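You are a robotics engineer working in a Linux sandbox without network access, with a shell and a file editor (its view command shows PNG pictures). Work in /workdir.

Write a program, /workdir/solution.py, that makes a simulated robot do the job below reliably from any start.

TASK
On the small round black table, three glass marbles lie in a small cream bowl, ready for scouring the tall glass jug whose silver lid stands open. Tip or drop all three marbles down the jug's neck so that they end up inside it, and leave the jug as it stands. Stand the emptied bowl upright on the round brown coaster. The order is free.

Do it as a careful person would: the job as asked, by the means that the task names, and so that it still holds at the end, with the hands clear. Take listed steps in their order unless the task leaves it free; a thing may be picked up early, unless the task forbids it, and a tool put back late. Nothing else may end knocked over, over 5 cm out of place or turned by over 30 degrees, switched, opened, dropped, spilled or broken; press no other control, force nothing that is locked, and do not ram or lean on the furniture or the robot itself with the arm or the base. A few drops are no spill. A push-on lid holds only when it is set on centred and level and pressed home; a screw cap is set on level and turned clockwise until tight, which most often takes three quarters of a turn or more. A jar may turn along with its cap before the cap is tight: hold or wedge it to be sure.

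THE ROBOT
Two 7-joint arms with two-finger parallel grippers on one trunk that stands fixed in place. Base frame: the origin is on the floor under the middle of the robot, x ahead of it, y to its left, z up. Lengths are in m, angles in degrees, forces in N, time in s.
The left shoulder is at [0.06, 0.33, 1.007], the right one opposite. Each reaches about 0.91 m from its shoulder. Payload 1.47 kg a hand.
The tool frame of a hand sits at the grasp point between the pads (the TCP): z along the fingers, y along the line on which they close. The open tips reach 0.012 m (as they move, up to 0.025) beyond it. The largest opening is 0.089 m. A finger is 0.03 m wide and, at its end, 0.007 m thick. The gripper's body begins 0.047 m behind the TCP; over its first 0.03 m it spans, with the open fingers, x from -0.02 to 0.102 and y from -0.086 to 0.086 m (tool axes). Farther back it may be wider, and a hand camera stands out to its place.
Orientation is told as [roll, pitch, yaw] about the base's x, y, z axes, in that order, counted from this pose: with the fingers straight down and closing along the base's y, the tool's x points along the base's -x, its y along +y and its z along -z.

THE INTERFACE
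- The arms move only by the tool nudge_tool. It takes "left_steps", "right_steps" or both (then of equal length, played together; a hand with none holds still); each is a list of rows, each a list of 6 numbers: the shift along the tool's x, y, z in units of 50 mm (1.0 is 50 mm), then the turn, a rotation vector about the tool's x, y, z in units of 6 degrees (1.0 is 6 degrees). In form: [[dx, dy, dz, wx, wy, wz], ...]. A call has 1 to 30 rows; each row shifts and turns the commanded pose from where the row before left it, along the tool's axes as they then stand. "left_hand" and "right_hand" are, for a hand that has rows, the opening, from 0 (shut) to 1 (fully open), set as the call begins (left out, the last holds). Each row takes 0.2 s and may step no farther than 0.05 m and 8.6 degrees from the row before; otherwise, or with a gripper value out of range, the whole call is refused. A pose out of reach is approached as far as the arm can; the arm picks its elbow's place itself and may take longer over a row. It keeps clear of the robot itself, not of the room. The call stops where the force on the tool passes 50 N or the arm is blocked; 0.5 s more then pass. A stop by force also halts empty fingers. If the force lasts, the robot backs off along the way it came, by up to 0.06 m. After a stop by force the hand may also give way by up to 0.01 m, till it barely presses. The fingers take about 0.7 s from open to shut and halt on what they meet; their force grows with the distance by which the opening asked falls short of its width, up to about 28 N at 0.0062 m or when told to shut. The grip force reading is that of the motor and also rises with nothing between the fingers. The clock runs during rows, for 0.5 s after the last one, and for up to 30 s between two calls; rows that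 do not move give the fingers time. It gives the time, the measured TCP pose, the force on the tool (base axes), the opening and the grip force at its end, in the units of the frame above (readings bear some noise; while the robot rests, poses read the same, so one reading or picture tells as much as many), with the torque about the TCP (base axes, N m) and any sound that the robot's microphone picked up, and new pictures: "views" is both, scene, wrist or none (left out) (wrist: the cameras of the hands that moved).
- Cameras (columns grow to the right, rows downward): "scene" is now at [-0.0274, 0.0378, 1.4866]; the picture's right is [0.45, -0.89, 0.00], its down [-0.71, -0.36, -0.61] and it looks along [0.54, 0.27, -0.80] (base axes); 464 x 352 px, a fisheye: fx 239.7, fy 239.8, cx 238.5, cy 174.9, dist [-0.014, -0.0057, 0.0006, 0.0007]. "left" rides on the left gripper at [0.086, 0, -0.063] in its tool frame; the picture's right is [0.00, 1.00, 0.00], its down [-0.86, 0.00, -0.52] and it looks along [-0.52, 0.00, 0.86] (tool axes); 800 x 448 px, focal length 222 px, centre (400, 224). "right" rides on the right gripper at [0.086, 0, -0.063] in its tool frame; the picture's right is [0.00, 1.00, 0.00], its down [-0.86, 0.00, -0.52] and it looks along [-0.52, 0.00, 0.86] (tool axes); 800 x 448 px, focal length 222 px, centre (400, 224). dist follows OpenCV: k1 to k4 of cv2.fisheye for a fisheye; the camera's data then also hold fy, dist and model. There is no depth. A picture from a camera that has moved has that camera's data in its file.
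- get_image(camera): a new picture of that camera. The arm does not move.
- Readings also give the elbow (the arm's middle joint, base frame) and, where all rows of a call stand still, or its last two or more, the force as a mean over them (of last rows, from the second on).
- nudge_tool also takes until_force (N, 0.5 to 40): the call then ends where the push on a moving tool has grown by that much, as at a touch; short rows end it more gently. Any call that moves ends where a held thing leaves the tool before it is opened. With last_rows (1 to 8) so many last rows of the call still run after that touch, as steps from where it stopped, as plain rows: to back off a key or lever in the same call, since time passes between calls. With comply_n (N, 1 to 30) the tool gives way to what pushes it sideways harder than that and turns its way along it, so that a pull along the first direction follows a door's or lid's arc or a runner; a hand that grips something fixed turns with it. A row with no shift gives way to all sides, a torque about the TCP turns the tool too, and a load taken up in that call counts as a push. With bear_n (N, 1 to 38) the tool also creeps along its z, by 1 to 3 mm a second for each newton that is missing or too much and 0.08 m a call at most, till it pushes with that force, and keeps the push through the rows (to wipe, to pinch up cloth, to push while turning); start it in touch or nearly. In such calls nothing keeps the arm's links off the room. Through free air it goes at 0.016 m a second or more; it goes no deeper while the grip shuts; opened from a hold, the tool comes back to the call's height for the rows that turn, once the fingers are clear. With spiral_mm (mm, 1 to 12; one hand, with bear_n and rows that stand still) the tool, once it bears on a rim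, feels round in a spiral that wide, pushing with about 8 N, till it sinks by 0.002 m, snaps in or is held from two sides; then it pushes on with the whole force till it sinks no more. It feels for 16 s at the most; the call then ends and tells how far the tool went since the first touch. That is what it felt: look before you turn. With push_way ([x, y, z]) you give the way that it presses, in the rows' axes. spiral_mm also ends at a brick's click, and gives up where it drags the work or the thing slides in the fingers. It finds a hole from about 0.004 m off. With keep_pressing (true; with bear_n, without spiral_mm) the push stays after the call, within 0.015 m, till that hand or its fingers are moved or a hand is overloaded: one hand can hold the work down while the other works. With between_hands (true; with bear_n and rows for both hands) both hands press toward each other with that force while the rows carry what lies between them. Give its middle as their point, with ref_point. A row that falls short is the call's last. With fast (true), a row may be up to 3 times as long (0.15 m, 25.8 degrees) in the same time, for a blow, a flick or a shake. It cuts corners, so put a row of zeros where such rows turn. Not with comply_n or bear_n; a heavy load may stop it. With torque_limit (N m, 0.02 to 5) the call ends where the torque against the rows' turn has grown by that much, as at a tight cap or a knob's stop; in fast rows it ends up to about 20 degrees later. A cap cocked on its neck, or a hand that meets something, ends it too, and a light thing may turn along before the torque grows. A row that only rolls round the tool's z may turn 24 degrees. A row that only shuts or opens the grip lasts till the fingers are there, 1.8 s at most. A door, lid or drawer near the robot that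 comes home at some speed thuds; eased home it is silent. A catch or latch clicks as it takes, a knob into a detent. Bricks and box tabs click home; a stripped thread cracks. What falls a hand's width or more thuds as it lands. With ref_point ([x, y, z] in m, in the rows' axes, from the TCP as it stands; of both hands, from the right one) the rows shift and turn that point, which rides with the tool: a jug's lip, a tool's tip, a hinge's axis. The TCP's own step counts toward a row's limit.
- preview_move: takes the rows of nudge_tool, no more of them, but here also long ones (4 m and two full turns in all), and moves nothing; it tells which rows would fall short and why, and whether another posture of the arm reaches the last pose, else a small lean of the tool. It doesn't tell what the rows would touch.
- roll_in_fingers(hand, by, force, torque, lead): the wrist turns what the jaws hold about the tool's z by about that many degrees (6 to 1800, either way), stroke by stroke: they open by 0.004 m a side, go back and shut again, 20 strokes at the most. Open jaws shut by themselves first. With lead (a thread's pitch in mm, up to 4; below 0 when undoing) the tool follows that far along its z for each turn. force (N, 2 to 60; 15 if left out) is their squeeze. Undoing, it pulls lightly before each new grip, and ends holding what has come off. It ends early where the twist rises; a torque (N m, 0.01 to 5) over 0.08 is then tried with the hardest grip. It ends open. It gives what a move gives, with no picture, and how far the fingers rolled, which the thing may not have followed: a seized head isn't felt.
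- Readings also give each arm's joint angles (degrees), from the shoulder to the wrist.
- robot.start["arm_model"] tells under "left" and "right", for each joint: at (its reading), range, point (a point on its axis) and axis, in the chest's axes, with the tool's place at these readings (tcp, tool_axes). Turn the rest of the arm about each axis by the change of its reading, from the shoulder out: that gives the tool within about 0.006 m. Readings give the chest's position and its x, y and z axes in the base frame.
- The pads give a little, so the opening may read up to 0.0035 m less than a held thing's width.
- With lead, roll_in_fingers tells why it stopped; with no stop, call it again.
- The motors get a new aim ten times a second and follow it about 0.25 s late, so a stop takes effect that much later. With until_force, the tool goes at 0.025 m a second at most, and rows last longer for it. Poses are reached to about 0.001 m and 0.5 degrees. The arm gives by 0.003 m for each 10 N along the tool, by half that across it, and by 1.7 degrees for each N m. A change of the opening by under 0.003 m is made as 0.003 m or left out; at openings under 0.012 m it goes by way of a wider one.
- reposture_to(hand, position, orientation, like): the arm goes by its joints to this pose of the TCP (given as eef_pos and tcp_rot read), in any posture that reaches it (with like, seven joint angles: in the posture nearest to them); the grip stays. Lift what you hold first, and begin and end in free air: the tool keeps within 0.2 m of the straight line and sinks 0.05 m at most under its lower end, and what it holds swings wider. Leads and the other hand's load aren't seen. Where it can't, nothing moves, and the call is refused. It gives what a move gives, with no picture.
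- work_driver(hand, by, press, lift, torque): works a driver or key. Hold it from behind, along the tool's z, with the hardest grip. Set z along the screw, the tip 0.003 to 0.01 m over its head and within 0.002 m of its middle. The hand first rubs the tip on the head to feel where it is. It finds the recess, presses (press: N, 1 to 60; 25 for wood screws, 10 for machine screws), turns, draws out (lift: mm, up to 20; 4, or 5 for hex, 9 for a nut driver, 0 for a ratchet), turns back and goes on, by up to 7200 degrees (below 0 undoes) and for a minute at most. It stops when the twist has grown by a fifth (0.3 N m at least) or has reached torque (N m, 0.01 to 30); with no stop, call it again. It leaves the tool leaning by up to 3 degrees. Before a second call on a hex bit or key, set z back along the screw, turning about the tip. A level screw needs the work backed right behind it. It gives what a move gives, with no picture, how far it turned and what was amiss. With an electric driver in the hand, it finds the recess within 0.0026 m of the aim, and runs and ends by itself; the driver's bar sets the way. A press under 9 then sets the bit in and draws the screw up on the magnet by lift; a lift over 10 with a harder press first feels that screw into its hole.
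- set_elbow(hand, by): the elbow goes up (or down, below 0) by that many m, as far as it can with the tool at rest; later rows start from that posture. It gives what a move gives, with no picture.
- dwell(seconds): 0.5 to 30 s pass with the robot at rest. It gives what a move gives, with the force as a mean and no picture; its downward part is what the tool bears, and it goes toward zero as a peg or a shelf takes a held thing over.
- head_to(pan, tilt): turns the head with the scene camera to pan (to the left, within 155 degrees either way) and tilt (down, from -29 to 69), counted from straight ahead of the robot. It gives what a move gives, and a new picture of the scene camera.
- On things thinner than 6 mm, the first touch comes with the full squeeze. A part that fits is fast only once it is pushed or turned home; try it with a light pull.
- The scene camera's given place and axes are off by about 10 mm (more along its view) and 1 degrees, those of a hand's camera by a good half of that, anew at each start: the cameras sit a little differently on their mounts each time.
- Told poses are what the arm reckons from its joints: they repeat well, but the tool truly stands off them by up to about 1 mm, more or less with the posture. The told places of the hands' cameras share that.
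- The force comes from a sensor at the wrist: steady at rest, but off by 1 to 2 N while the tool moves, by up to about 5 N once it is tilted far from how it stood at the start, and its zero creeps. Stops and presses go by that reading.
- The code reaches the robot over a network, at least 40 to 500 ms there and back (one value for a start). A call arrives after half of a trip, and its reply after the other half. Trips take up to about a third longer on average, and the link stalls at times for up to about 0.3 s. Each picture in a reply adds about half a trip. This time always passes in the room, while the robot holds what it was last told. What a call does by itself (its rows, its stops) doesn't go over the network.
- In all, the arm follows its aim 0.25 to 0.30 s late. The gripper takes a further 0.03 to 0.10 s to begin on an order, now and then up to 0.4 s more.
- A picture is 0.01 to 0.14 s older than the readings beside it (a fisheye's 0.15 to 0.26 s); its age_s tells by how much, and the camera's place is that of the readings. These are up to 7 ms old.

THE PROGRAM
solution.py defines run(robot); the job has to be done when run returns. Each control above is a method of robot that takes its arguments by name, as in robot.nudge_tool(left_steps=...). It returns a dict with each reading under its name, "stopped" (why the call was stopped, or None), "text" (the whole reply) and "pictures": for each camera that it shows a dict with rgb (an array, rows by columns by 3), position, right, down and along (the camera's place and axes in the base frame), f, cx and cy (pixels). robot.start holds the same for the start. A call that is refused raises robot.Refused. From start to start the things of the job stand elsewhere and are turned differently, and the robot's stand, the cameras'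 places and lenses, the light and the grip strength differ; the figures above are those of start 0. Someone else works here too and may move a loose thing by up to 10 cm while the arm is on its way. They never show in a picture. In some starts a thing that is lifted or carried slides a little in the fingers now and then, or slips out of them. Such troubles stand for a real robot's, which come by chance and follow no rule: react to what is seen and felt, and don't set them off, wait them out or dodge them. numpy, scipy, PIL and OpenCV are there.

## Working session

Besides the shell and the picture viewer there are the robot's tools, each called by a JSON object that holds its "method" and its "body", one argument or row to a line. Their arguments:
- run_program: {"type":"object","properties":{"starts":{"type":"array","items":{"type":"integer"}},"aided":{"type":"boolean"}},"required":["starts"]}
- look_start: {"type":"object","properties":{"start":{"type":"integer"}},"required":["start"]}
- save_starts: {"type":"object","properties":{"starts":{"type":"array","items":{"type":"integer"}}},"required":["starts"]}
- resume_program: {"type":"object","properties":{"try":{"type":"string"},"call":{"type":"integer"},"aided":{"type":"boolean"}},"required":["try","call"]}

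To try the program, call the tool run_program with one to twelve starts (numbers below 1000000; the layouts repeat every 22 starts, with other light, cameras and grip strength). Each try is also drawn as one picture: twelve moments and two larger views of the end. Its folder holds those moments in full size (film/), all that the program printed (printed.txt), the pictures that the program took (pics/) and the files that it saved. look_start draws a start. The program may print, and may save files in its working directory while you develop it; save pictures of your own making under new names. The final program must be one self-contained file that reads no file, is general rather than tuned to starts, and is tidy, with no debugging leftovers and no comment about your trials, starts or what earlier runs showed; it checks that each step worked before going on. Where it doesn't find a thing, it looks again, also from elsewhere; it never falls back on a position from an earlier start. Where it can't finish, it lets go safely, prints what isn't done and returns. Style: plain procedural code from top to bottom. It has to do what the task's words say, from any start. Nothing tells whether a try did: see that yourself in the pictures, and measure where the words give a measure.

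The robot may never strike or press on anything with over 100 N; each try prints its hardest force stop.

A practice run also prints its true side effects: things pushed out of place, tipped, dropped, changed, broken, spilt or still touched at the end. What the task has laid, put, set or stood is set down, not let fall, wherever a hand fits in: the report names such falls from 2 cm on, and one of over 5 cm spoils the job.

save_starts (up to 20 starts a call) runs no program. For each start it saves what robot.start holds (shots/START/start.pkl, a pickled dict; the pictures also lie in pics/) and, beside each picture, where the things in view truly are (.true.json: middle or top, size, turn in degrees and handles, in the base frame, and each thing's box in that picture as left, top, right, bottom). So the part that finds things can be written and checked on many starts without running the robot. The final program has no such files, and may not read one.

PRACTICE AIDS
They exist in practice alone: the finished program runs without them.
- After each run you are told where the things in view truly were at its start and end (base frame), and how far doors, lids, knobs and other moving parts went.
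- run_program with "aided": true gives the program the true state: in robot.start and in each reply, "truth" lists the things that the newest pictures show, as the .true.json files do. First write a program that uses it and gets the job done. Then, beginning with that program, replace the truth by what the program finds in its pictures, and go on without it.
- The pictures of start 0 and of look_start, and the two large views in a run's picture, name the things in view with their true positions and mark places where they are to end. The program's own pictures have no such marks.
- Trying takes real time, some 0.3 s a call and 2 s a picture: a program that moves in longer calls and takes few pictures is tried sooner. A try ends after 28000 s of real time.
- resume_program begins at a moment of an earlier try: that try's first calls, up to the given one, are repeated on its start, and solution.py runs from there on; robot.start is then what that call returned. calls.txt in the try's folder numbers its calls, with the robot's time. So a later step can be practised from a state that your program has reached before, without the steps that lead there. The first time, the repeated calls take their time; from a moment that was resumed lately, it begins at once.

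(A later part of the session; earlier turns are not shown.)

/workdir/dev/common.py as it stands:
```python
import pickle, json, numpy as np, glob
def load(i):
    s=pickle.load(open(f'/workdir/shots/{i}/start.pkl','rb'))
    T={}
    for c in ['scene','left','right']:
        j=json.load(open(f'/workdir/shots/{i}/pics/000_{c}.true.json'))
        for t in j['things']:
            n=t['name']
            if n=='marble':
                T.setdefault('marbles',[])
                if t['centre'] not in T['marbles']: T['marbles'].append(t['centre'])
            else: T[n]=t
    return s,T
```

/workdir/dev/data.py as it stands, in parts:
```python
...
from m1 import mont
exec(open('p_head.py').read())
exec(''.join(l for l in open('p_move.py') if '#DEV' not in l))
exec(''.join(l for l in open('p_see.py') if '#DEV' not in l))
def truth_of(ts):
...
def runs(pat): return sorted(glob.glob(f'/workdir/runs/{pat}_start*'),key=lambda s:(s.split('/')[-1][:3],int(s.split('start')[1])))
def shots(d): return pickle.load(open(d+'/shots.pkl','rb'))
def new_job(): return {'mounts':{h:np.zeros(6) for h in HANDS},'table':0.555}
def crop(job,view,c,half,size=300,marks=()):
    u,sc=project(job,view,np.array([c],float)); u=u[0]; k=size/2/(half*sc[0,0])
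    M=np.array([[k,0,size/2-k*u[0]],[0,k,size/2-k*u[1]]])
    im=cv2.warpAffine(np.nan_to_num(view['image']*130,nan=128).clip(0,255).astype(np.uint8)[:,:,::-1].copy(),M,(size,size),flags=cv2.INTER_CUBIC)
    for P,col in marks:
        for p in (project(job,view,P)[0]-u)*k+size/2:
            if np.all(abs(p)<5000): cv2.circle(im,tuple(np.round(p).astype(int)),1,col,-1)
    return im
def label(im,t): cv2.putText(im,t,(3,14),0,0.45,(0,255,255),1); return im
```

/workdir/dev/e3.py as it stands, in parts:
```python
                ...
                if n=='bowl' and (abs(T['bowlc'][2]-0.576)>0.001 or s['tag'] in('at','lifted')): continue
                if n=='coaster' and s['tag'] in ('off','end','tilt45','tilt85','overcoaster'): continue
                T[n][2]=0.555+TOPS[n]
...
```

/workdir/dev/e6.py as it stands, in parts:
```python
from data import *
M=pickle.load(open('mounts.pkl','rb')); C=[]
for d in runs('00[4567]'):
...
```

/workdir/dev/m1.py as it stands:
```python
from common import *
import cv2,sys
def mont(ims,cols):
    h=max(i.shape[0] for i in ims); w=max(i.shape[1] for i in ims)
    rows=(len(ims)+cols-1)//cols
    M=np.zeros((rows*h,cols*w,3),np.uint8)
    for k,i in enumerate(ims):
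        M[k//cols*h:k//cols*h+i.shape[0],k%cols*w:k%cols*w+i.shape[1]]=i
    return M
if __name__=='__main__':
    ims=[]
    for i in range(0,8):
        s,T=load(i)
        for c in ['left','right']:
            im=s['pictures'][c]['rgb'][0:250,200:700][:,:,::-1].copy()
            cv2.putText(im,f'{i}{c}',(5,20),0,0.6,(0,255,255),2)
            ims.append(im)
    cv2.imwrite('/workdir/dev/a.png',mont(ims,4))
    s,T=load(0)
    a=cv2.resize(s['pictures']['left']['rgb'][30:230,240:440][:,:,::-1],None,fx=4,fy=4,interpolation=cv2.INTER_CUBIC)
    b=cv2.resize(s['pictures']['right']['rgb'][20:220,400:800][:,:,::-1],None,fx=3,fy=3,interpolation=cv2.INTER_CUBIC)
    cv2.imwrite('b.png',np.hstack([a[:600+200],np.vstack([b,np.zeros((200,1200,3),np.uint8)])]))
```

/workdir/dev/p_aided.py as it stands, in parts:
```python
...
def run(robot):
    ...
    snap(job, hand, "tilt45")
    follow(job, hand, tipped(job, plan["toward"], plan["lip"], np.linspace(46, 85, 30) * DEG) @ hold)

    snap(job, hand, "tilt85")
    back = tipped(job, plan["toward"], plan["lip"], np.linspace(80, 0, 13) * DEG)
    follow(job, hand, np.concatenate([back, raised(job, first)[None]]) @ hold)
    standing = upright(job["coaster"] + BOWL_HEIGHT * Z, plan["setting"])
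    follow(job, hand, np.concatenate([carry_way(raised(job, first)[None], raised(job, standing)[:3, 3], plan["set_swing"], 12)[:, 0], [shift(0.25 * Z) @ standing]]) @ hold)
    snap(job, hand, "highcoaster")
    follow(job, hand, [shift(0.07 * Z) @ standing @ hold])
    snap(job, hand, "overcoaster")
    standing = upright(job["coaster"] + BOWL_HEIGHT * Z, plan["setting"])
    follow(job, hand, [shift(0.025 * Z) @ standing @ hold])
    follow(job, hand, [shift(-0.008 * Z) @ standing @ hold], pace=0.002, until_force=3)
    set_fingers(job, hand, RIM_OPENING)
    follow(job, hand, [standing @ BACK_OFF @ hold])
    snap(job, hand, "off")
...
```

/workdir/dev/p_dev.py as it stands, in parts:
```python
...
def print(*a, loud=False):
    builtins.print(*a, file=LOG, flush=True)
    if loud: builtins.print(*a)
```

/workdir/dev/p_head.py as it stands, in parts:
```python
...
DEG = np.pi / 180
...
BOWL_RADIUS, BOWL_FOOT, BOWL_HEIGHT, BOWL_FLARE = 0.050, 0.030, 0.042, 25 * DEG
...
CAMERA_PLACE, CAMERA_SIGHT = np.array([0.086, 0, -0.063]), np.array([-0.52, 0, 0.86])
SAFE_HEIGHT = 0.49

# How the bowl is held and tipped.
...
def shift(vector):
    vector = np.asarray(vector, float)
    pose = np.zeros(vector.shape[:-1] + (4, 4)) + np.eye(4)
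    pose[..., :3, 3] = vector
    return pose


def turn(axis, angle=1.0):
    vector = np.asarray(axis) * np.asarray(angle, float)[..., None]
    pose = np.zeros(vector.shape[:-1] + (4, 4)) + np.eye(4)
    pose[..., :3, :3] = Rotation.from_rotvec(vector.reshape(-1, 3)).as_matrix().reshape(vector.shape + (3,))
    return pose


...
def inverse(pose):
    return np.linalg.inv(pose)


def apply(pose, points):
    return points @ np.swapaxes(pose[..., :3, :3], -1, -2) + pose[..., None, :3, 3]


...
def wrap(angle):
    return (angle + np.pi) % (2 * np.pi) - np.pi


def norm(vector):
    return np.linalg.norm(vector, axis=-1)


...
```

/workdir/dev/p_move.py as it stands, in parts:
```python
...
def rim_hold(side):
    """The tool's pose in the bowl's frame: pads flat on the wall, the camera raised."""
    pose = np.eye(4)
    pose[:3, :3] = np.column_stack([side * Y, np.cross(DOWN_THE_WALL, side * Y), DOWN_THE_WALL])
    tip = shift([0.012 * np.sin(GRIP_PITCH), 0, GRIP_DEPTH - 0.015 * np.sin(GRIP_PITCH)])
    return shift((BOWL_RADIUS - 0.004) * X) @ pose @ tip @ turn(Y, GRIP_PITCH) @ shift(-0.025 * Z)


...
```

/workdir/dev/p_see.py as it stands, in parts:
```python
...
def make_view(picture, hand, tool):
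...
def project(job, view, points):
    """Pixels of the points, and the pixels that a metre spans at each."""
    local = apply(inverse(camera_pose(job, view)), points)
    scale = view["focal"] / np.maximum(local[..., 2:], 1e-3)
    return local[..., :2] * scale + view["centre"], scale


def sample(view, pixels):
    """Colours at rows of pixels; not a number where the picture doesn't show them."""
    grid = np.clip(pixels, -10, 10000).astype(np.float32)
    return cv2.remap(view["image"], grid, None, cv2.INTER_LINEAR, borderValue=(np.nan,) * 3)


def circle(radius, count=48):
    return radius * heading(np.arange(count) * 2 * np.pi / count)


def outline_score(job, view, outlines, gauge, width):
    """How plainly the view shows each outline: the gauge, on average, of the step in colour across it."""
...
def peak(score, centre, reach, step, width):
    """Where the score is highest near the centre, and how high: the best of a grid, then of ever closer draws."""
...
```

```bash
cd /workdir/dev && cat >> p_see.py <<'EOF'


def locate_lid(job, views):
    """The azimuth at which the open lid stands from the jug's axis, and its score."""
    face = apply(shift([0.040, 0, 0.036]) @ turn(Y, 100 * DEG), circle(0.0316))
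    back = apply(shift([0.053, 0, 0.032]) @ turn(Y, 100 * DEG), circle(0.029))

    def score(angles, width):
        jugs = shift(job["mouth"]) @ turn(Z, angles[:, 0])
        return np.mean([2 * outline_score(job, view, apply(jugs, face), any_edge, width)
                        + outline_score(job, view, apply(jugs, back), any_edge, width) for view in views], 0) / 3

    angle, value = peak(score, np.zeros(1), [np.pi], [1.5 * DEG], 0.001)
    job["lidscore"] = score #DEV
    return angle[0], value
EOF
sed -i "s/if '#DEV' not in l))\$/if '#DEV' not in l or 'lidscore' in l))/" data.py
cat > e7.py <<'EOF'
from e6 import *
import itertools
M2=pickle.load(open('mounts2.pkl','rb'))
def test(job,V,m,l):
    job['mouth']=m+np.random.randn(3)*0.001; a,v=locate_lid(job,V)
    A=np.arange(-180,180,1.5)*DEG; s=job['lidscore'](A[:,None],0.001); far=abs(wrap(A-l))>20*DEG
    return wrap(a-l)/DEG,v,s[far].max()
for d,g in itertools.groupby(C,key=lambda c:c[0]):
    g=list(g); job=g[0][2]; out=d[-7:]
    S=[c for c in g if c[1]=='survey']
    if S: out+=' ALL %.0f %.2f/%.2f |'%test(job,[c[3] for c in S],g[0][4],g[0][5])
    for c in g: out+=' %s %.0f %.2f/%.2f'%(c[1][:2],*test(job,[c[3]],c[4],c[5]))
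    print(out)
EOF
python3 e7.py
```

```text
_start0 hi 159 0.51/0.51 ab -1 0.30/0.28
_start1 hi 86 0.44/0.43 ab 2 0.29/0.26
_start2 hi 42 0.23/0.23 ab 0 0.48/0.24
_start3 hi 1 0.41/0.30 ab -177 0.27/0.29
_start4 hi -1 0.37/0.34 ab 1 0.26/0.25
_start5 hi 158 0.54/0.54 ab 169 0.28/0.28
_start6 hi -120 0.40/0.40 ab -74 0.36/0.36
_start7 hi -139 0.35/0.35 ab -161 0.19/0.20
_start8 hi -120 0.53/0.53 ab -180 0.22/0.23
_start9 hi -21 0.43/0.43 ab -3 0.30/0.21
start10 hi -40 0.38/0.37 ab -1 0.28/0.22
start11 hi 3 0.47/0.37 ab 1 0.36/0.29
start12 hi -26 0.32/0.31 ab 2 0.24/0.20
start13 hi -83 0.43/0.43 ab -174 0.26/0.25
start14 hi -138 0.32/0.32 ab -176 0.22/0.24
start15 hi 2 0.41/0.26 ab -2 0.28/0.23
start16 hi 150 0.46/0.46 ab -2 0.43/0.23
start17 hi -53 0.43/0.42 ab 3 0.25/0.23
start18 hi -76 0.21/0.21 ab -1 0.25/0.23
start19 hi -77 0.34/0.34 ab -1 0.29/0.21
start20 hi -109 0.53/0.53 ab 0 0.27/0.25
start21 hi -48 0.28/0.28 ab -180 0.23/0.25
start22 hi 159 0.47/0.46 ab 1 0.40/0.28
start23 hi 84 0.47/0.46 ab -1 0.28/0.25
start24 hi 1 0.31/0.28 ab 1 0.41/0.23
start25 ALL 1 0.23/0.16 | su -2 0.26/0.14 su 1 0.32/0.27 su -129 0.30/0.30 su 141 0.30/0.32 su -0 0.36/0.17 hi -122 0.39/0.39 ov 0 0.17/0.16
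start27 ALL -1 0.25/0.19 | su 18 0.23/0.24 su -1 0.44/0.31 su 2 0.33/0.33 su 151 0.35/0.35 su -0 0.29/0.29 hi 157 0.48/0.48 ov -4 0.16/0.16
start29 ALL 1 0.23/0.17 | su -2 0.28/0.19 su 0 0.53/0.37 su -151 0.34/0.34 su 175 0.26/0.27 su -1 0.37/0.25 hi 1 0.34/0.33 ov -0 0.35/0.16
start31 ALL 1 0.22/0.17 | su 1 0.27/0.17 su -28 0.26/0.26 su 10 0.27/0.25 su -2 0.23/0.19 su -1 0.38/0.29 hi -2 0.35/0.33 ov 179 0.13/0.15
start33 ALL -2 0.27/0.23 | su -1 0.47/0.32 su 2 0.37/0.25 su 47 0.33/0.33 su 118 0.29/0.29 su 57 0.39/0.39 hi 3 0.48/0.35 ov -0 0.26/0.18
start34 ALL 2 0.32/0.16 | su 1 0.33/0.20 su -19 0.21/0.20 su 2 0.45/0.28 su -85 0.35/0.35 su -0 0.40/0.28 hi 6 0.26/0.24 ov 1 0.32/0.18
start36 ALL -1 0.32/0.18 | su -0 0.56/0.41 su -85 0.15/0.15 su -3 0.27/0.20 su -0 0.29/0.19 su -2 0.27/0.18 hi -135 0.36/0.36 ov -0 0.25/0.13
start40 ALL 0 0.29/0.15 | su -2 0.25/0.17 su -3 0.30/0.24 su -0 0.27/0.19 su 1 0.37/0.31 su -38 0.18/0.18 hi 2 0.19/0.20 ov -2 0.26/0.17
start43 ALL 2 0.27/0.15 | su 2 0.25/0.14 su 5 0.27/0.24 su -34 0.33/0.33 su 2 0.24/0.17 su 0 0.21/0.18 hi -47 0.28/0.28 ov 2 0.16/0.12
start46 ALL -2 0.28/0.20 | su 0 0.35/0.32 su 43 0.34/0.34 su -76 0.35/0.35 su 0 0.25/0.21 su 168 0.40/0.40 hi -2 0.28/0.24 ov -0 0.28/0.23
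```

```bash
cd /workdir/dev && cat > e7.py <<'EOF'
from e6 import *
import itertools
A=np.arange(-180,180,1.5)*DEG
def disc(r,z,R): return apply(shift([r,0,z])@turn(Y,100*DEG),circle(R))
def both(job,view,outlines,w=1.):
    pixels, scale = project(job, view, outlines)
    along = np.gradient(pixels, axis=1); L=norm(along); along/=L[...,None]+1e-9
    out = along[..., ::-1] * [-1, 1]*w
    return norm(sample(view, pixels - out) - sample(view, pixels + out)),norm(sample(view, pixels - along*w) - sample(view, pixels + along*w)),L
def feats(job,view,m):
    J=shift(m)@turn(Z,A)
    return {k:both(job,view,apply(J,o),1.5) for k,o in dict(face=disc(.040,.036,.0316),back=disc(.053,.032,.029),i1=disc(.040,.036,.025),i2=disc(.040,.036,.016)).items()}
F=[feats(c[2],c[3],c[4]+np.random.randn(3)*0.001) for c in C]
def mean(v,L=None):
    L=np.ones_like(v) if L is None else L
    ok=np.isfinite(v); return np.nansum(v*L,1)/np.maximum((ok*L).sum(1),0.7*L.sum(1))
def g_plain(k): return lambda f: mean(np.tanh(k*f[0]))
def g_or(k,c): return lambda f: mean(np.tanh(k*(f[0]-c*f[1])))
def g_ratio(e,L=False): return lambda f: mean((f[0]**2-f[1]**2)/(f[0]**2+f[1]**2+e**2),f[2] if L else None)
def g_ratio2(e,L=False): return lambda f: mean((f[0]-2*f[1]).clip(0)/(f[0]+e),f[2] if L else None)
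for name,g in [('plain',g_plain(1)),('or3,2',g_or(3,2)),('or6,3',g_or(6,3)),('ratio.1',g_ratio(.1)),('ratio.1L',g_ratio(.1,True)),('ratio.2',g_ratio(.2)),('r2 .1',g_ratio2(.1)),('r2 .1L',g_ratio2(.1,True)),('r2 .05L',g_ratio2(.05,True))]:
  for wb,wi in ((0.5,0),(0.5,0.75),(0,0.5)):
    Sc=[g(f['face'])+wb*g(f['back'])-wi*(g(f['i1'])+g(f['i2']))/2 for f in F]
    def marg(s,l):
        far=abs(wrap(A-l))>15*DEG; return s[~far].max()-s[far].max()
    single={t:np.mean([marg(s,c[5])>0 for s,c in zip(Sc,C) if c[1]==t]) for t in ('survey','high','above','overjug')}
    al=[]
    for d,gr in itertools.groupby(range(len(C)),key=lambda i:C[i][0]):
        gr=[i for i in gr if C[i][1]=='survey']
        if gr: s=np.mean([Sc[i] for i in gr],0); al.append(marg(s,C[gr[0]][5])/s.std())
    print(f'{name:9s} {wb} {wi}',{k:float(round(v,2)) for k,v in single.items()},np.sort(al).round(1))
EOF
python3 e7.py
```

```text
plain     0.5 0 {'survey': 0.7, 'high': 0.34, 'above': 0.64, 'overjug': 1.0} [1.3 1.6 2.6 2.8 2.8 3.3 3.8 4.  4.2 4.2]
plain     0.5 0.75 {'survey': 0.86, 'high': 0.46, 'above': 0.88, 'overjug': 1.0} [2.2 2.7 2.9 3.6 3.8 4.3 4.4 4.4 4.8 5.1]
plain     0 0.5 {'survey': 0.82, 'high': 0.4, 'above': 0.84, 'overjug': 0.9} [2.3 2.6 3.1 3.6 3.6 4.  4.3 4.4 4.8 4.9]
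or3,2     0.5 0 {'survey': 0.7, 'high': 0.46, 'above': 0.96, 'overjug': 0.8} [0.8 1.1 1.1 2.5 3.3 3.7 3.9 4.4 4.7 5.2]
or3,2     0.5 0.75 {'survey': 0.66, 'high': 0.51, 'above': 0.92, 'overjug': 0.8} [-1.2  0.4  0.8  2.7  3.7  3.7  3.8  3.9  4.6  4.9]
or3,2     0 0.5 {'survey': 0.68, 'high': 0.31, 'above': 0.92, 'overjug': 0.8} [0.2 1.2 1.8 2.1 3.  3.3 3.4 4.  4.9 5.1]
or6,3     0.5 0 {'survey': 0.7, 'high': 0.51, 'above': 0.92, 'overjug': 0.8} [1.2 1.3 1.5 3.1 3.2 4.  4.  4.3 4.8 5.3]
or6,3     0.5 0.75 {'survey': 0.64, 'high': 0.46, 'above': 0.96, 'overjug': 0.8} [-0.5  0.8  0.8  3.2  3.8  3.9  4.   4.   4.9  5.4]
or6,3     0 0.5 {'survey': 0.64, 'high': 0.4, 'above': 0.92, 'overjug': 0.8} [1.  1.6 1.9 2.7 3.3 3.9 4.  4.2 5.  5.2]
ratio.1   0.5 0 {'survey': 0.78, 'high': 0.43, 'above': 0.92, 'overjug': 0.9} [1.6 2.6 2.6 3.1 3.2 3.6 4.  4.1 4.8 5.1]
ratio.1   0.5 0.75 {'survey': 0.76, 'high': 0.71, 'above': 0.96, 'overjug': 0.8} [0.8 2.1 2.9 4.  4.2 4.2 4.2 4.3 4.3 5. ]
ratio.1   0 0.5 {'survey': 0.78, 'high': 0.4, 'above': 0.96, 'overjug': 0.8} [1.7 2.1 3.  3.4 3.7 3.8 4.1 4.1 4.6 4.6]
ratio.1L  0.5 0 {'survey': 0.82, 'high': 0.46, 'above': 0.92, 'overjug': 0.8} [1.4 2.1 2.9 3.1 3.2 3.6 3.6 4.1 4.6 4.8]
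ratio.1L  0.5 0.75 {'survey': 0.76, 'high': 0.69, 'above': 0.96, 'overjug': 0.8} [1.6 1.8 2.5 3.8 4.  4.1 4.2 4.4 4.4 4.8]
ratio.1L  0 0.5 {'survey': 0.76, 'high': 0.37, 'above': 0.96, 'overjug': 0.8} [2.  2.4 2.9 3.2 3.8 4.  4.  4.1 4.5 4.5]
ratio.2   0.5 0 {'survey': 0.76, 'high': 0.4, 'above': 0.96, 'overjug': 0.9} [1.4 2.4 2.9 3.2 3.3 3.5 3.8 4.2 4.9 5.4]
ratio.2   0.5 0.75 {'survey': 0.74, 'high': 0.63, 'above': 0.92, 'overjug': 0.8} [1.1 2.  3.1 4.3 4.4 4.4 4.5 4.5 4.5 5.1]
ratio.2   0 0.5 {'survey': 0.76, 'high': 0.34, 'above': 0.96, 'overjug': 0.8} [1.5 2.1 3.2 3.3 3.9 3.9 4.  4.  4.8 5. ]
r2 .1     0.5 0 {'survey': 0.82, 'high': 0.4, 'above': 0.88, 'overjug': 0.9} [2.4 3.4 3.6 3.7 4.4 4.7 4.9 5.2 5.3 5.8]
r2 .1     0.5 0.75 {'survey': 0.78, 'high': 0.6, 'above': 0.96, 'overjug': 0.9} [1.5 2.1 3.7 4.3 4.8 5.2 5.4 5.5 5.6 5.9]
r2 .1     0 0.5 {'survey': 0.76, 'high': 0.43, 'above': 0.96, 'overjug': 0.9} [2.4 2.6 3.8 4.3 4.5 4.7 4.8 5.4 5.7 5.7]
r2 .1L    0.5 0 {'survey': 0.84, 'high': 0.4, 'above': 0.88, 'overjug': 0.9} [2.4 3.  3.5 3.7 4.  4.4 4.4 5.1 5.5 5.7]
r2 .1L    0.5 0.75 {'survey': 0.84, 'high': 0.63, 'above': 0.96, 'overjug': 0.8} [2.1 2.1 3.2 4.3 4.7 4.9 5.3 5.3 5.5 5.5]
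r2 .1L    0 0.5 {'survey': 0.8, 'high': 0.51, 'above': 0.96, 'overjug': 0.8} [2.4 2.7 3.2 4.1 4.4 4.6 5.  5.3 5.3 5.6]
r2 .05L   0.5 0 {'survey': 0.84, 'high': 0.4, 'above': 0.92, 'overjug': 0.9} [2.4 2.8 3.6 3.6 3.8 4.3 4.5 5.  5.3 5.6]
r2 .05L   0.5 0.75 {'survey': 0.78, 'high': 0.63, 'above': 0.96, 'overjug': 0.8} [2.  2.1 3.1 4.2 4.6 4.7 5.1 5.2 5.5 5.5]
r2 .05L   0 0.5 {'survey': 0.84, 'high': 0.51, 'above': 0.96, 'overjug': 0.8} [2.4 2.6 3.1 3.9 4.4 4.6 4.9 5.2 5.3 5.5]
```

```bash
cd /workdir/dev && python3 - <<'EOF'
s=open('p_see.py').read()
a=s.index('def locate_lid')
s=s[:a]+'''def locate_lid(job, views):
    """The azimuth at which the open lid stands from the jug's axis, and by how far it beats the other azimuths."""
    angles = np.arange(240) * 1.5 * DEG
    jugs, scores = shift(job["mouth"]) @ turn(Z, angles), 0
    for out, up, radius, weight in LID_RINGS:
        rings = apply(jugs @ shift([out, 0, up]) @ turn(Y, 100 * DEG), circle(radius))
        scores = scores + weight * sum(outline_score(job, view, rings, any_edge, 0.001) for view in views)
    angle = angles[np.argmax(scores)]
    return angle, (scores.max() - scores[abs(wrap(angles - angle)) > 20 * DEG].max()) / (scores.std() + 1e-9)


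def locate_hold(job, view, hold):
    """The tool's pose in the frame of the bowl that it holds, which may have slid since the given hold, and its score."""
    def seats(moves):
        return shift(moves[:, :3] * [1, 0.3, 1]) @ turn(Y, moves[:, 3]) @ turn(X, 0.3 * moves[:, 4]) @ inverse(hold)

    def score(moves, width):
        return outline_score(job, view, apply(view["tool"] @ seats(moves), rim), any_edge, width)

    rim = circle(BOWL_RADIUS, 72)[8:-7]
    move, value = peak(score, np.zeros(5), [0.02, 0, 0.02, 21 * DEG, 0], [0.002, 0.002, 0.002, 3 * DEG, 3 * DEG], 0.002)
    return inverse(seats(move[None])[0]), value
'''
open('p_see.py','w').write(s)
s=open('p_head.py').read()
s=s.replace('TOPS =','''# Rings of the open lid (distance from the jug's axis, height over the mouth, radius, weight): two edges, a plain face.
LID_RINGS = ((0.040, 0.036, 0.0316, 1), (0.053, 0.032, 0.029, 0.5), (0.040, 0.036, 0.025, -0.4), (0.040, 0.036, 0.016, -0.4))
TOPS =''')
open('p_head.py','w').write(s)
EOF
cat > e8.py <<'EOF'
from data import *
M=pickle.load(open('mounts.pkl','rb')); M.update(pickle.load(open('mounts2.pkl','rb'))); ims=[]; E=[]
for d in runs(sys.argv[1]):
    SH=shots(d); hand=SH[0]['hand']; job=new_job(); job['mounts'][hand]=M[d]; out=d[-7:]
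    s=[s for s in SH if s['tag']=='lifted'][0]; T=truth_of(s['truth'])
    side=1 if (inverse(s['tool'])@np.r_[T['bowlc'],1])[1]*inverse(rim_hold(1))[1,3]>0 else -1
    hold=rim_hold(side)
    for s in SH:
        if s['tag'] not in ('lifted','top','above','overjug','tilt45','tilt85','back','highcoaster','overcoaster'): continue
        T=truth_of(s['truth']); view=make_view(s['pic'],hand,s['tool']); t=time.time()
        h,v=locate_hold(job,view,hold); B=s['tool']@inverse(h); t=time.time()-t
        e=(inverse(s['tool'])[:3,:3]@(apply(B,np.array([[0,0,-0.0185]]))[0]-T['bowlc'])); dt=np.arccos(B[2,2])/DEG-T['tilt']
        E.append([*e*1000,dt,v]); out+=' %s %.2f %s %+.0f'%(s['tag'][:6],v,np.round(e*1000).astype(int).tolist(),dt)
        ims.append(label(crop(job,view,B[:3,3],0.085,240,[(apply(B,circle(.05,72)[8:-7]),(0,255,0)),(apply(B,circle(.027,24)-0.035*Z),(0,0,255))]),d[-2:]+s['tag']))
    if len(sys.argv)>2: print(out.replace(', ',','))
print(np.percentile(E,[0,5,50,95,100],axis=0).round(2),t)
cv2.imwrite('a.png',mont(ims[:60],10 if len(ims)>60 else 12))
EOF
python3 e8.py 007 v
```

```text
start25 lifted 0.63 [0,-2,1] -0 overju 0.75 [0,-1,0] -1 tilt45 0.58 [-1,-1,0] +0 tilt85 0.46 [-1,-1,0] +0 highco 0.57 [-2,-4,2] +0 overco 0.41 [3,0,-14] +1
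start27 lifted 0.52 [0,0,1] -0 overju 0.53 [-2,-2,1] +1 tilt45 0.54 [0,0,0] +1 tilt85 0.46 [-2,-2,1] -1 highco 0.67 [-1,-1,2] -2 overco 0.66 [0,0,-1] +0
start29 lifted 0.58 [1,2,1] -1 overju 0.65 [0,1,1] -0 tilt45 0.64 [-1,2,0] -0 tilt85 0.59 [0,1,2] +1 highco 0.72 [1,0,0] -1 overco 0.69 [-1,4,5] -3
start31 lifted 0.55 [3,-1,-1] +0 overju 0.72 [0,-1,2] +0 tilt45 0.64 [-2,-1,3] +3 tilt85 0.56 [-1,1,2] +1 highco 0.63 [-1,-1,1] +0 overco 0.56 [0,-1,1] -1
start33 lifted 0.59 [-2,3,3] +1 overju 0.79 [-2,3,3] -1 tilt45 0.58 [-2,2,2] +1 tilt85 0.44 [-2,0,-3] -2 highco 0.66 [-2,2,1] -0 overco 0.55 [-6,5,4] -1
start34 lifted 0.72 [-2,-3,3] +2 overju 0.65 [0,-1,-1] +0 tilt45 0.53 [0,-2,-1] -0 tilt85 0.60 [0,-1,-1] -0 highco 0.66 [-1,-3,3] +1 overco 0.62 [-1,-3,3] +0
start36 lifted 0.63 [1,0,-1] -0 overju 0.70 [-1,2,3] -0 tilt45 0.67 [-1,1,0] -1 tilt85 0.61 [0,1,3] +0 highco 0.71 [1,0,-1] -0 overco 0.59 [1,0,0] -0
start40 lifted 0.55 [0,-1,0] -0 overju 0.69 [0,0,0] +0 tilt45 0.54 [-2,-3,3] +0 tilt85 0.46 [0,-1,2] +1 highco 0.73 [-3,-2,3] +0 overco 0.66 [-1,1,1] -0
start43 lifted 0.63 [0,-2,1] -0 overju 0.73 [-1,-1,-1] +1 tilt45 0.51 [-3,-3,0] -1 tilt85 0.42 [0,-1,-8] +7 highco 0.54 [-1,-2,0] +1 overco 0.37 [-1,-2,0] +1
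start46 lifted 0.72 [0,1,1] -0 overju 0.77 [0,1,0] -0 tilt45 0.61 [-3,2,2] +0 tilt85 0.42 [5,2,-20] +12 highco 0.62 [-2,3,3] -1 overco 0.56 [-2,3,3] -2
[[-5.720e+00 -3.690e+00 -1.962e+01 -3.340e+00  3.700e-01]
 [-2.660e+00 -3.220e+00 -3.710e+00 -1.700e+00  4.200e-01]
 [-7.300e-01 -2.900e-01  7.400e-01  1.000e-02  6.100e-01]
 [ 1.560e+00  3.340e+00  3.320e+00  2.320e+00  7.300e-01]
 [ 4.740e+00  4.960e+00  4.650e+00  1.194e+01  7.900e-01]] 0.07168126106262207
```

View /workdir/dev/a.png

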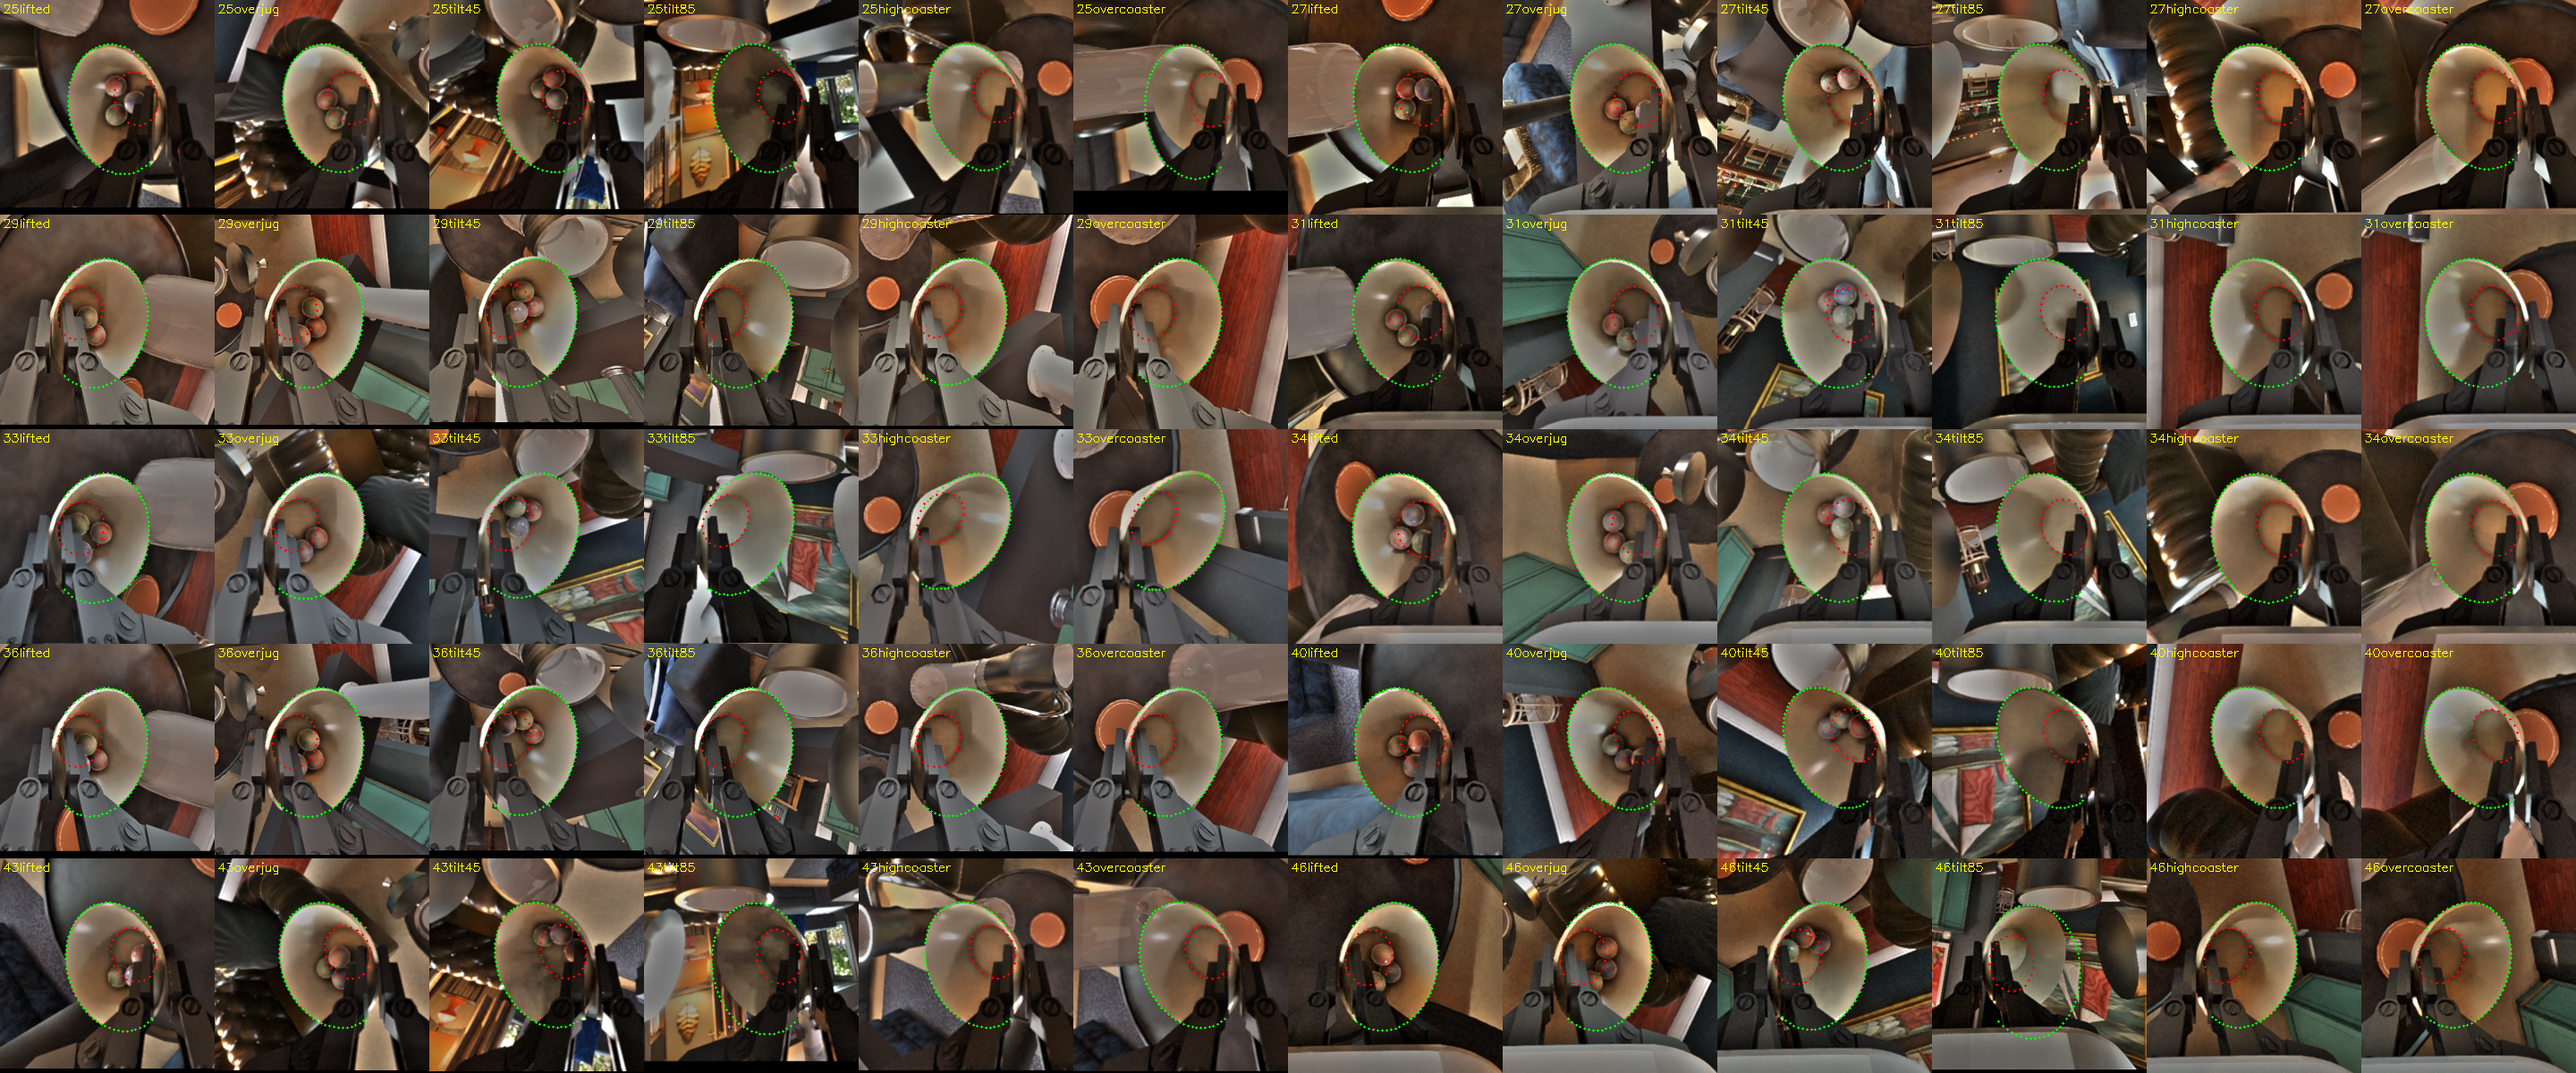

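```bash
cd /workdir/dev && python3 - <<'EOF'
s=open('p_see.py').read()
s=s.replace('''def circle(''','''def hide(job, view, points):
    """Blank the part of the picture that the hull of the points covers."""
    hull = cv2.convexHull(np.clip(project(job, view, points)[0], -9999, 9999).astype(np.int32))
    cv2.fillConvexPoly(view["image"], hull, (np.nan,) * 3)


def hide_fingers(job, view, width):
    for side in (1, -1):
        corners = [[x, side * (width / 2 + y), z] for x in (-0.017, 0.017) for y, z in FINGER_OUTLINE]
        hide(job, view, apply(view["tool"], np.array(corners)))


def circle(''')
open('p_see.py','w').write(s)
s=open('p_head.py').read()
s=s.replace('SAFE_HEIGHT = 0.49','SAFE_HEIGHT = 0.49\nFINGER_OUTLINE = ((-0.001, 0.027), (0.009, 0.027), (0.034, -0.03), (0.034, -0.05), (-0.001, -0.05))')
open('p_head.py','w').write(s)
EOF
cat > c4.py <<'EOF'
from data import *
M=pickle.load(open('mounts.pkl','rb')); M.update(pickle.load(open('mounts2.pkl','rb'))); ims=[]
for d in runs('007')[::3]:
    SH=shots(d); hand=SH[0]['hand']; job=new_job(); job['mounts'][hand]=M[d]
    for s in SH:
        if s['tag'] in ('high','pre','overjug'):
            view=make_view(s['pic'],hand,s['tool']); hide_fingers(job,view,s['width']); im=s['pic']['rgb'][:,:,::-1].copy(); m=np.isnan(view['image'][...,0]); im[m]=im[m]//2+np.array([0,90,0],np.uint8); ims.append(im[150:,100:700])
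cv2.imwrite('a.png',mont(ims,3))
EOF
python3 c4.py
```

```text
(no output)
```

View /workdir/dev/a.png

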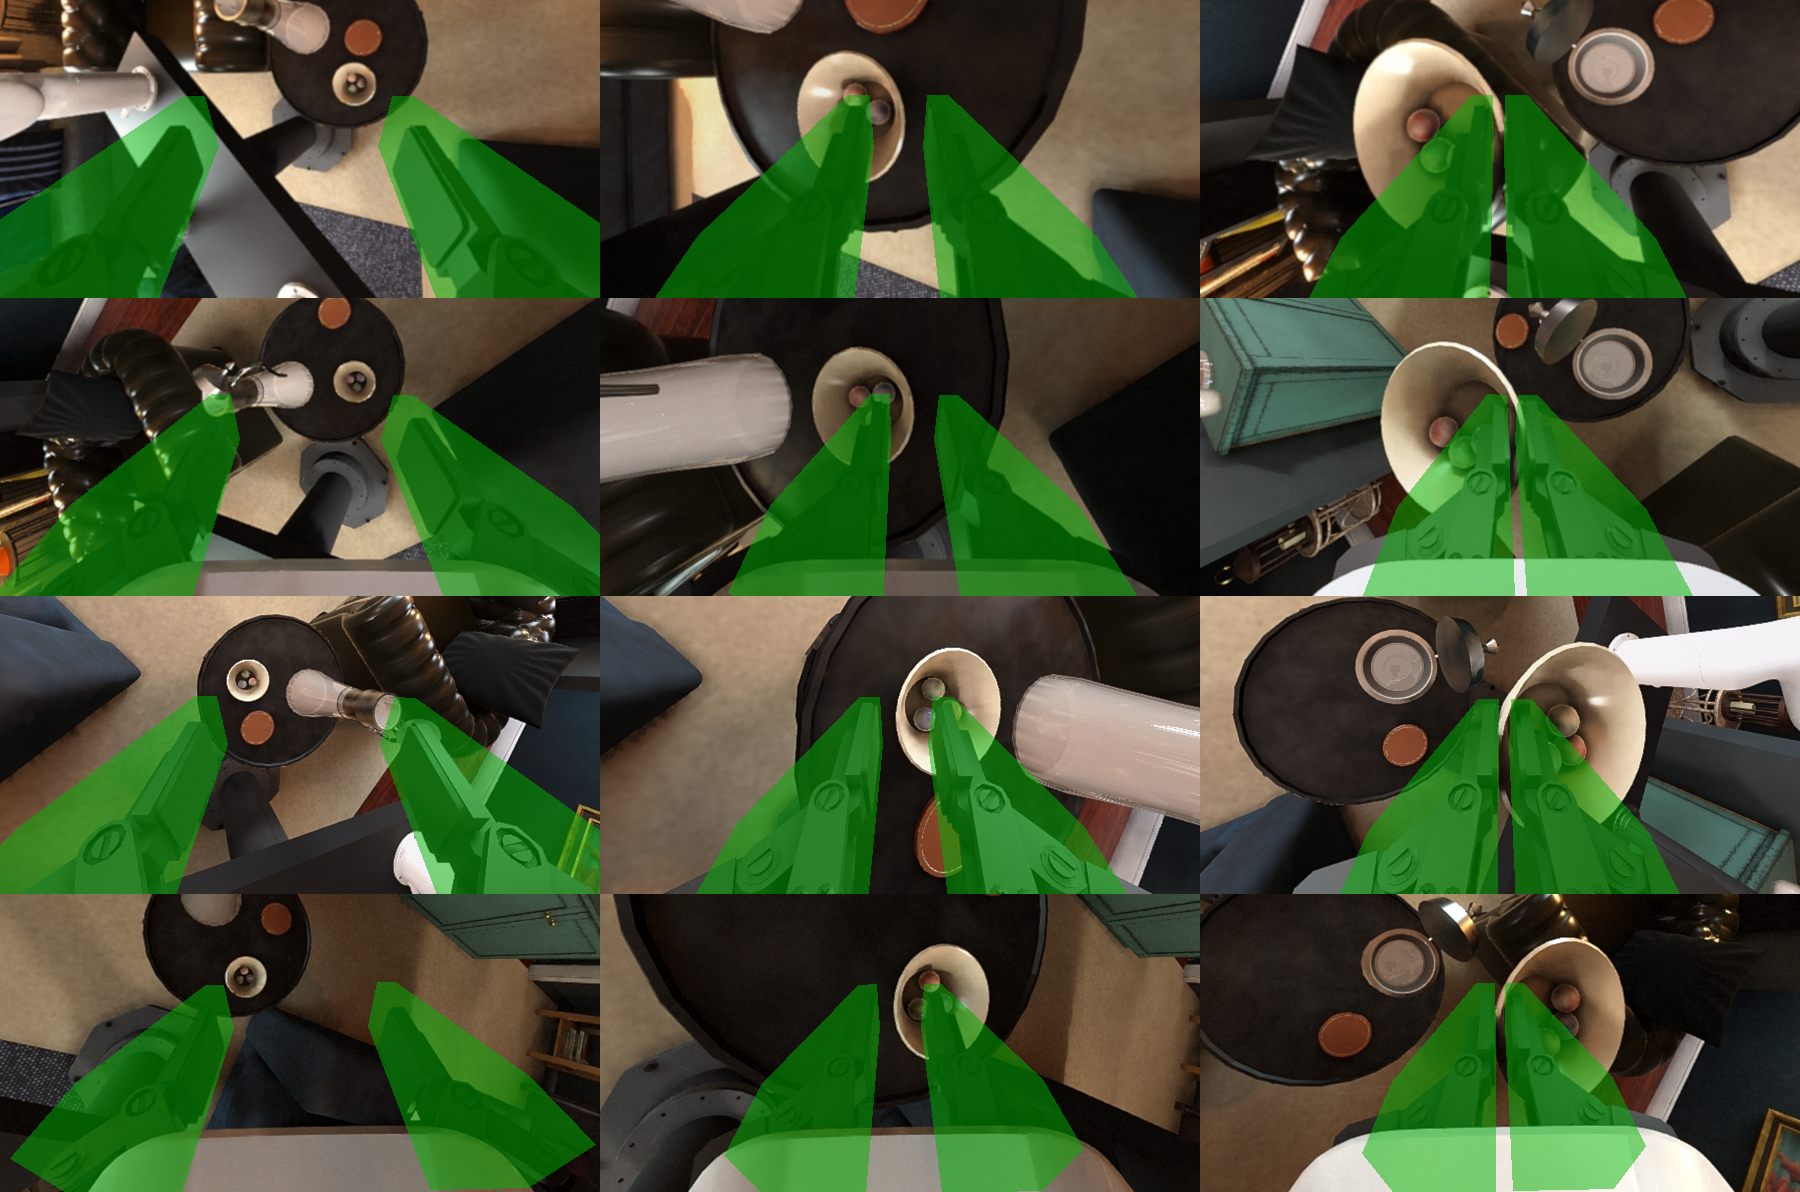

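```bash
cd /workdir/dev && python3 - <<'EOF'
s=open('p_see.py').read()
a=s.index('def hide_fingers'); b=s.index('def circle')
s=s[:a]+'''def hide_fingers(job, view, width):
    for side in (1, -1):
        for part in zip(FINGER_OUTLINE, FINGER_OUTLINE[1:]):
            corners = [[x, side * (width / 2 + y), z - 1.6 * width ** 2]
                       for thickness, z in part for x in (-0.016, 0.016) for y in (-0.001, thickness)]
            hide(job, view, apply(view["tool"], np.array(corners)))


'''+s[b:]
open('p_see.py','w').write(s)
import re
s=open('p_head.py').read()
s=re.sub('FINGER_OUTLINE = .*','FINGER_OUTLINE = ((0.008, 0.026), (0.013, -0.012), (0.024, -0.024), (0.05, -0.05))',s)
open('p_head.py','w').write(s)
EOF
python3 c4.py
```

```text
(no output)
```

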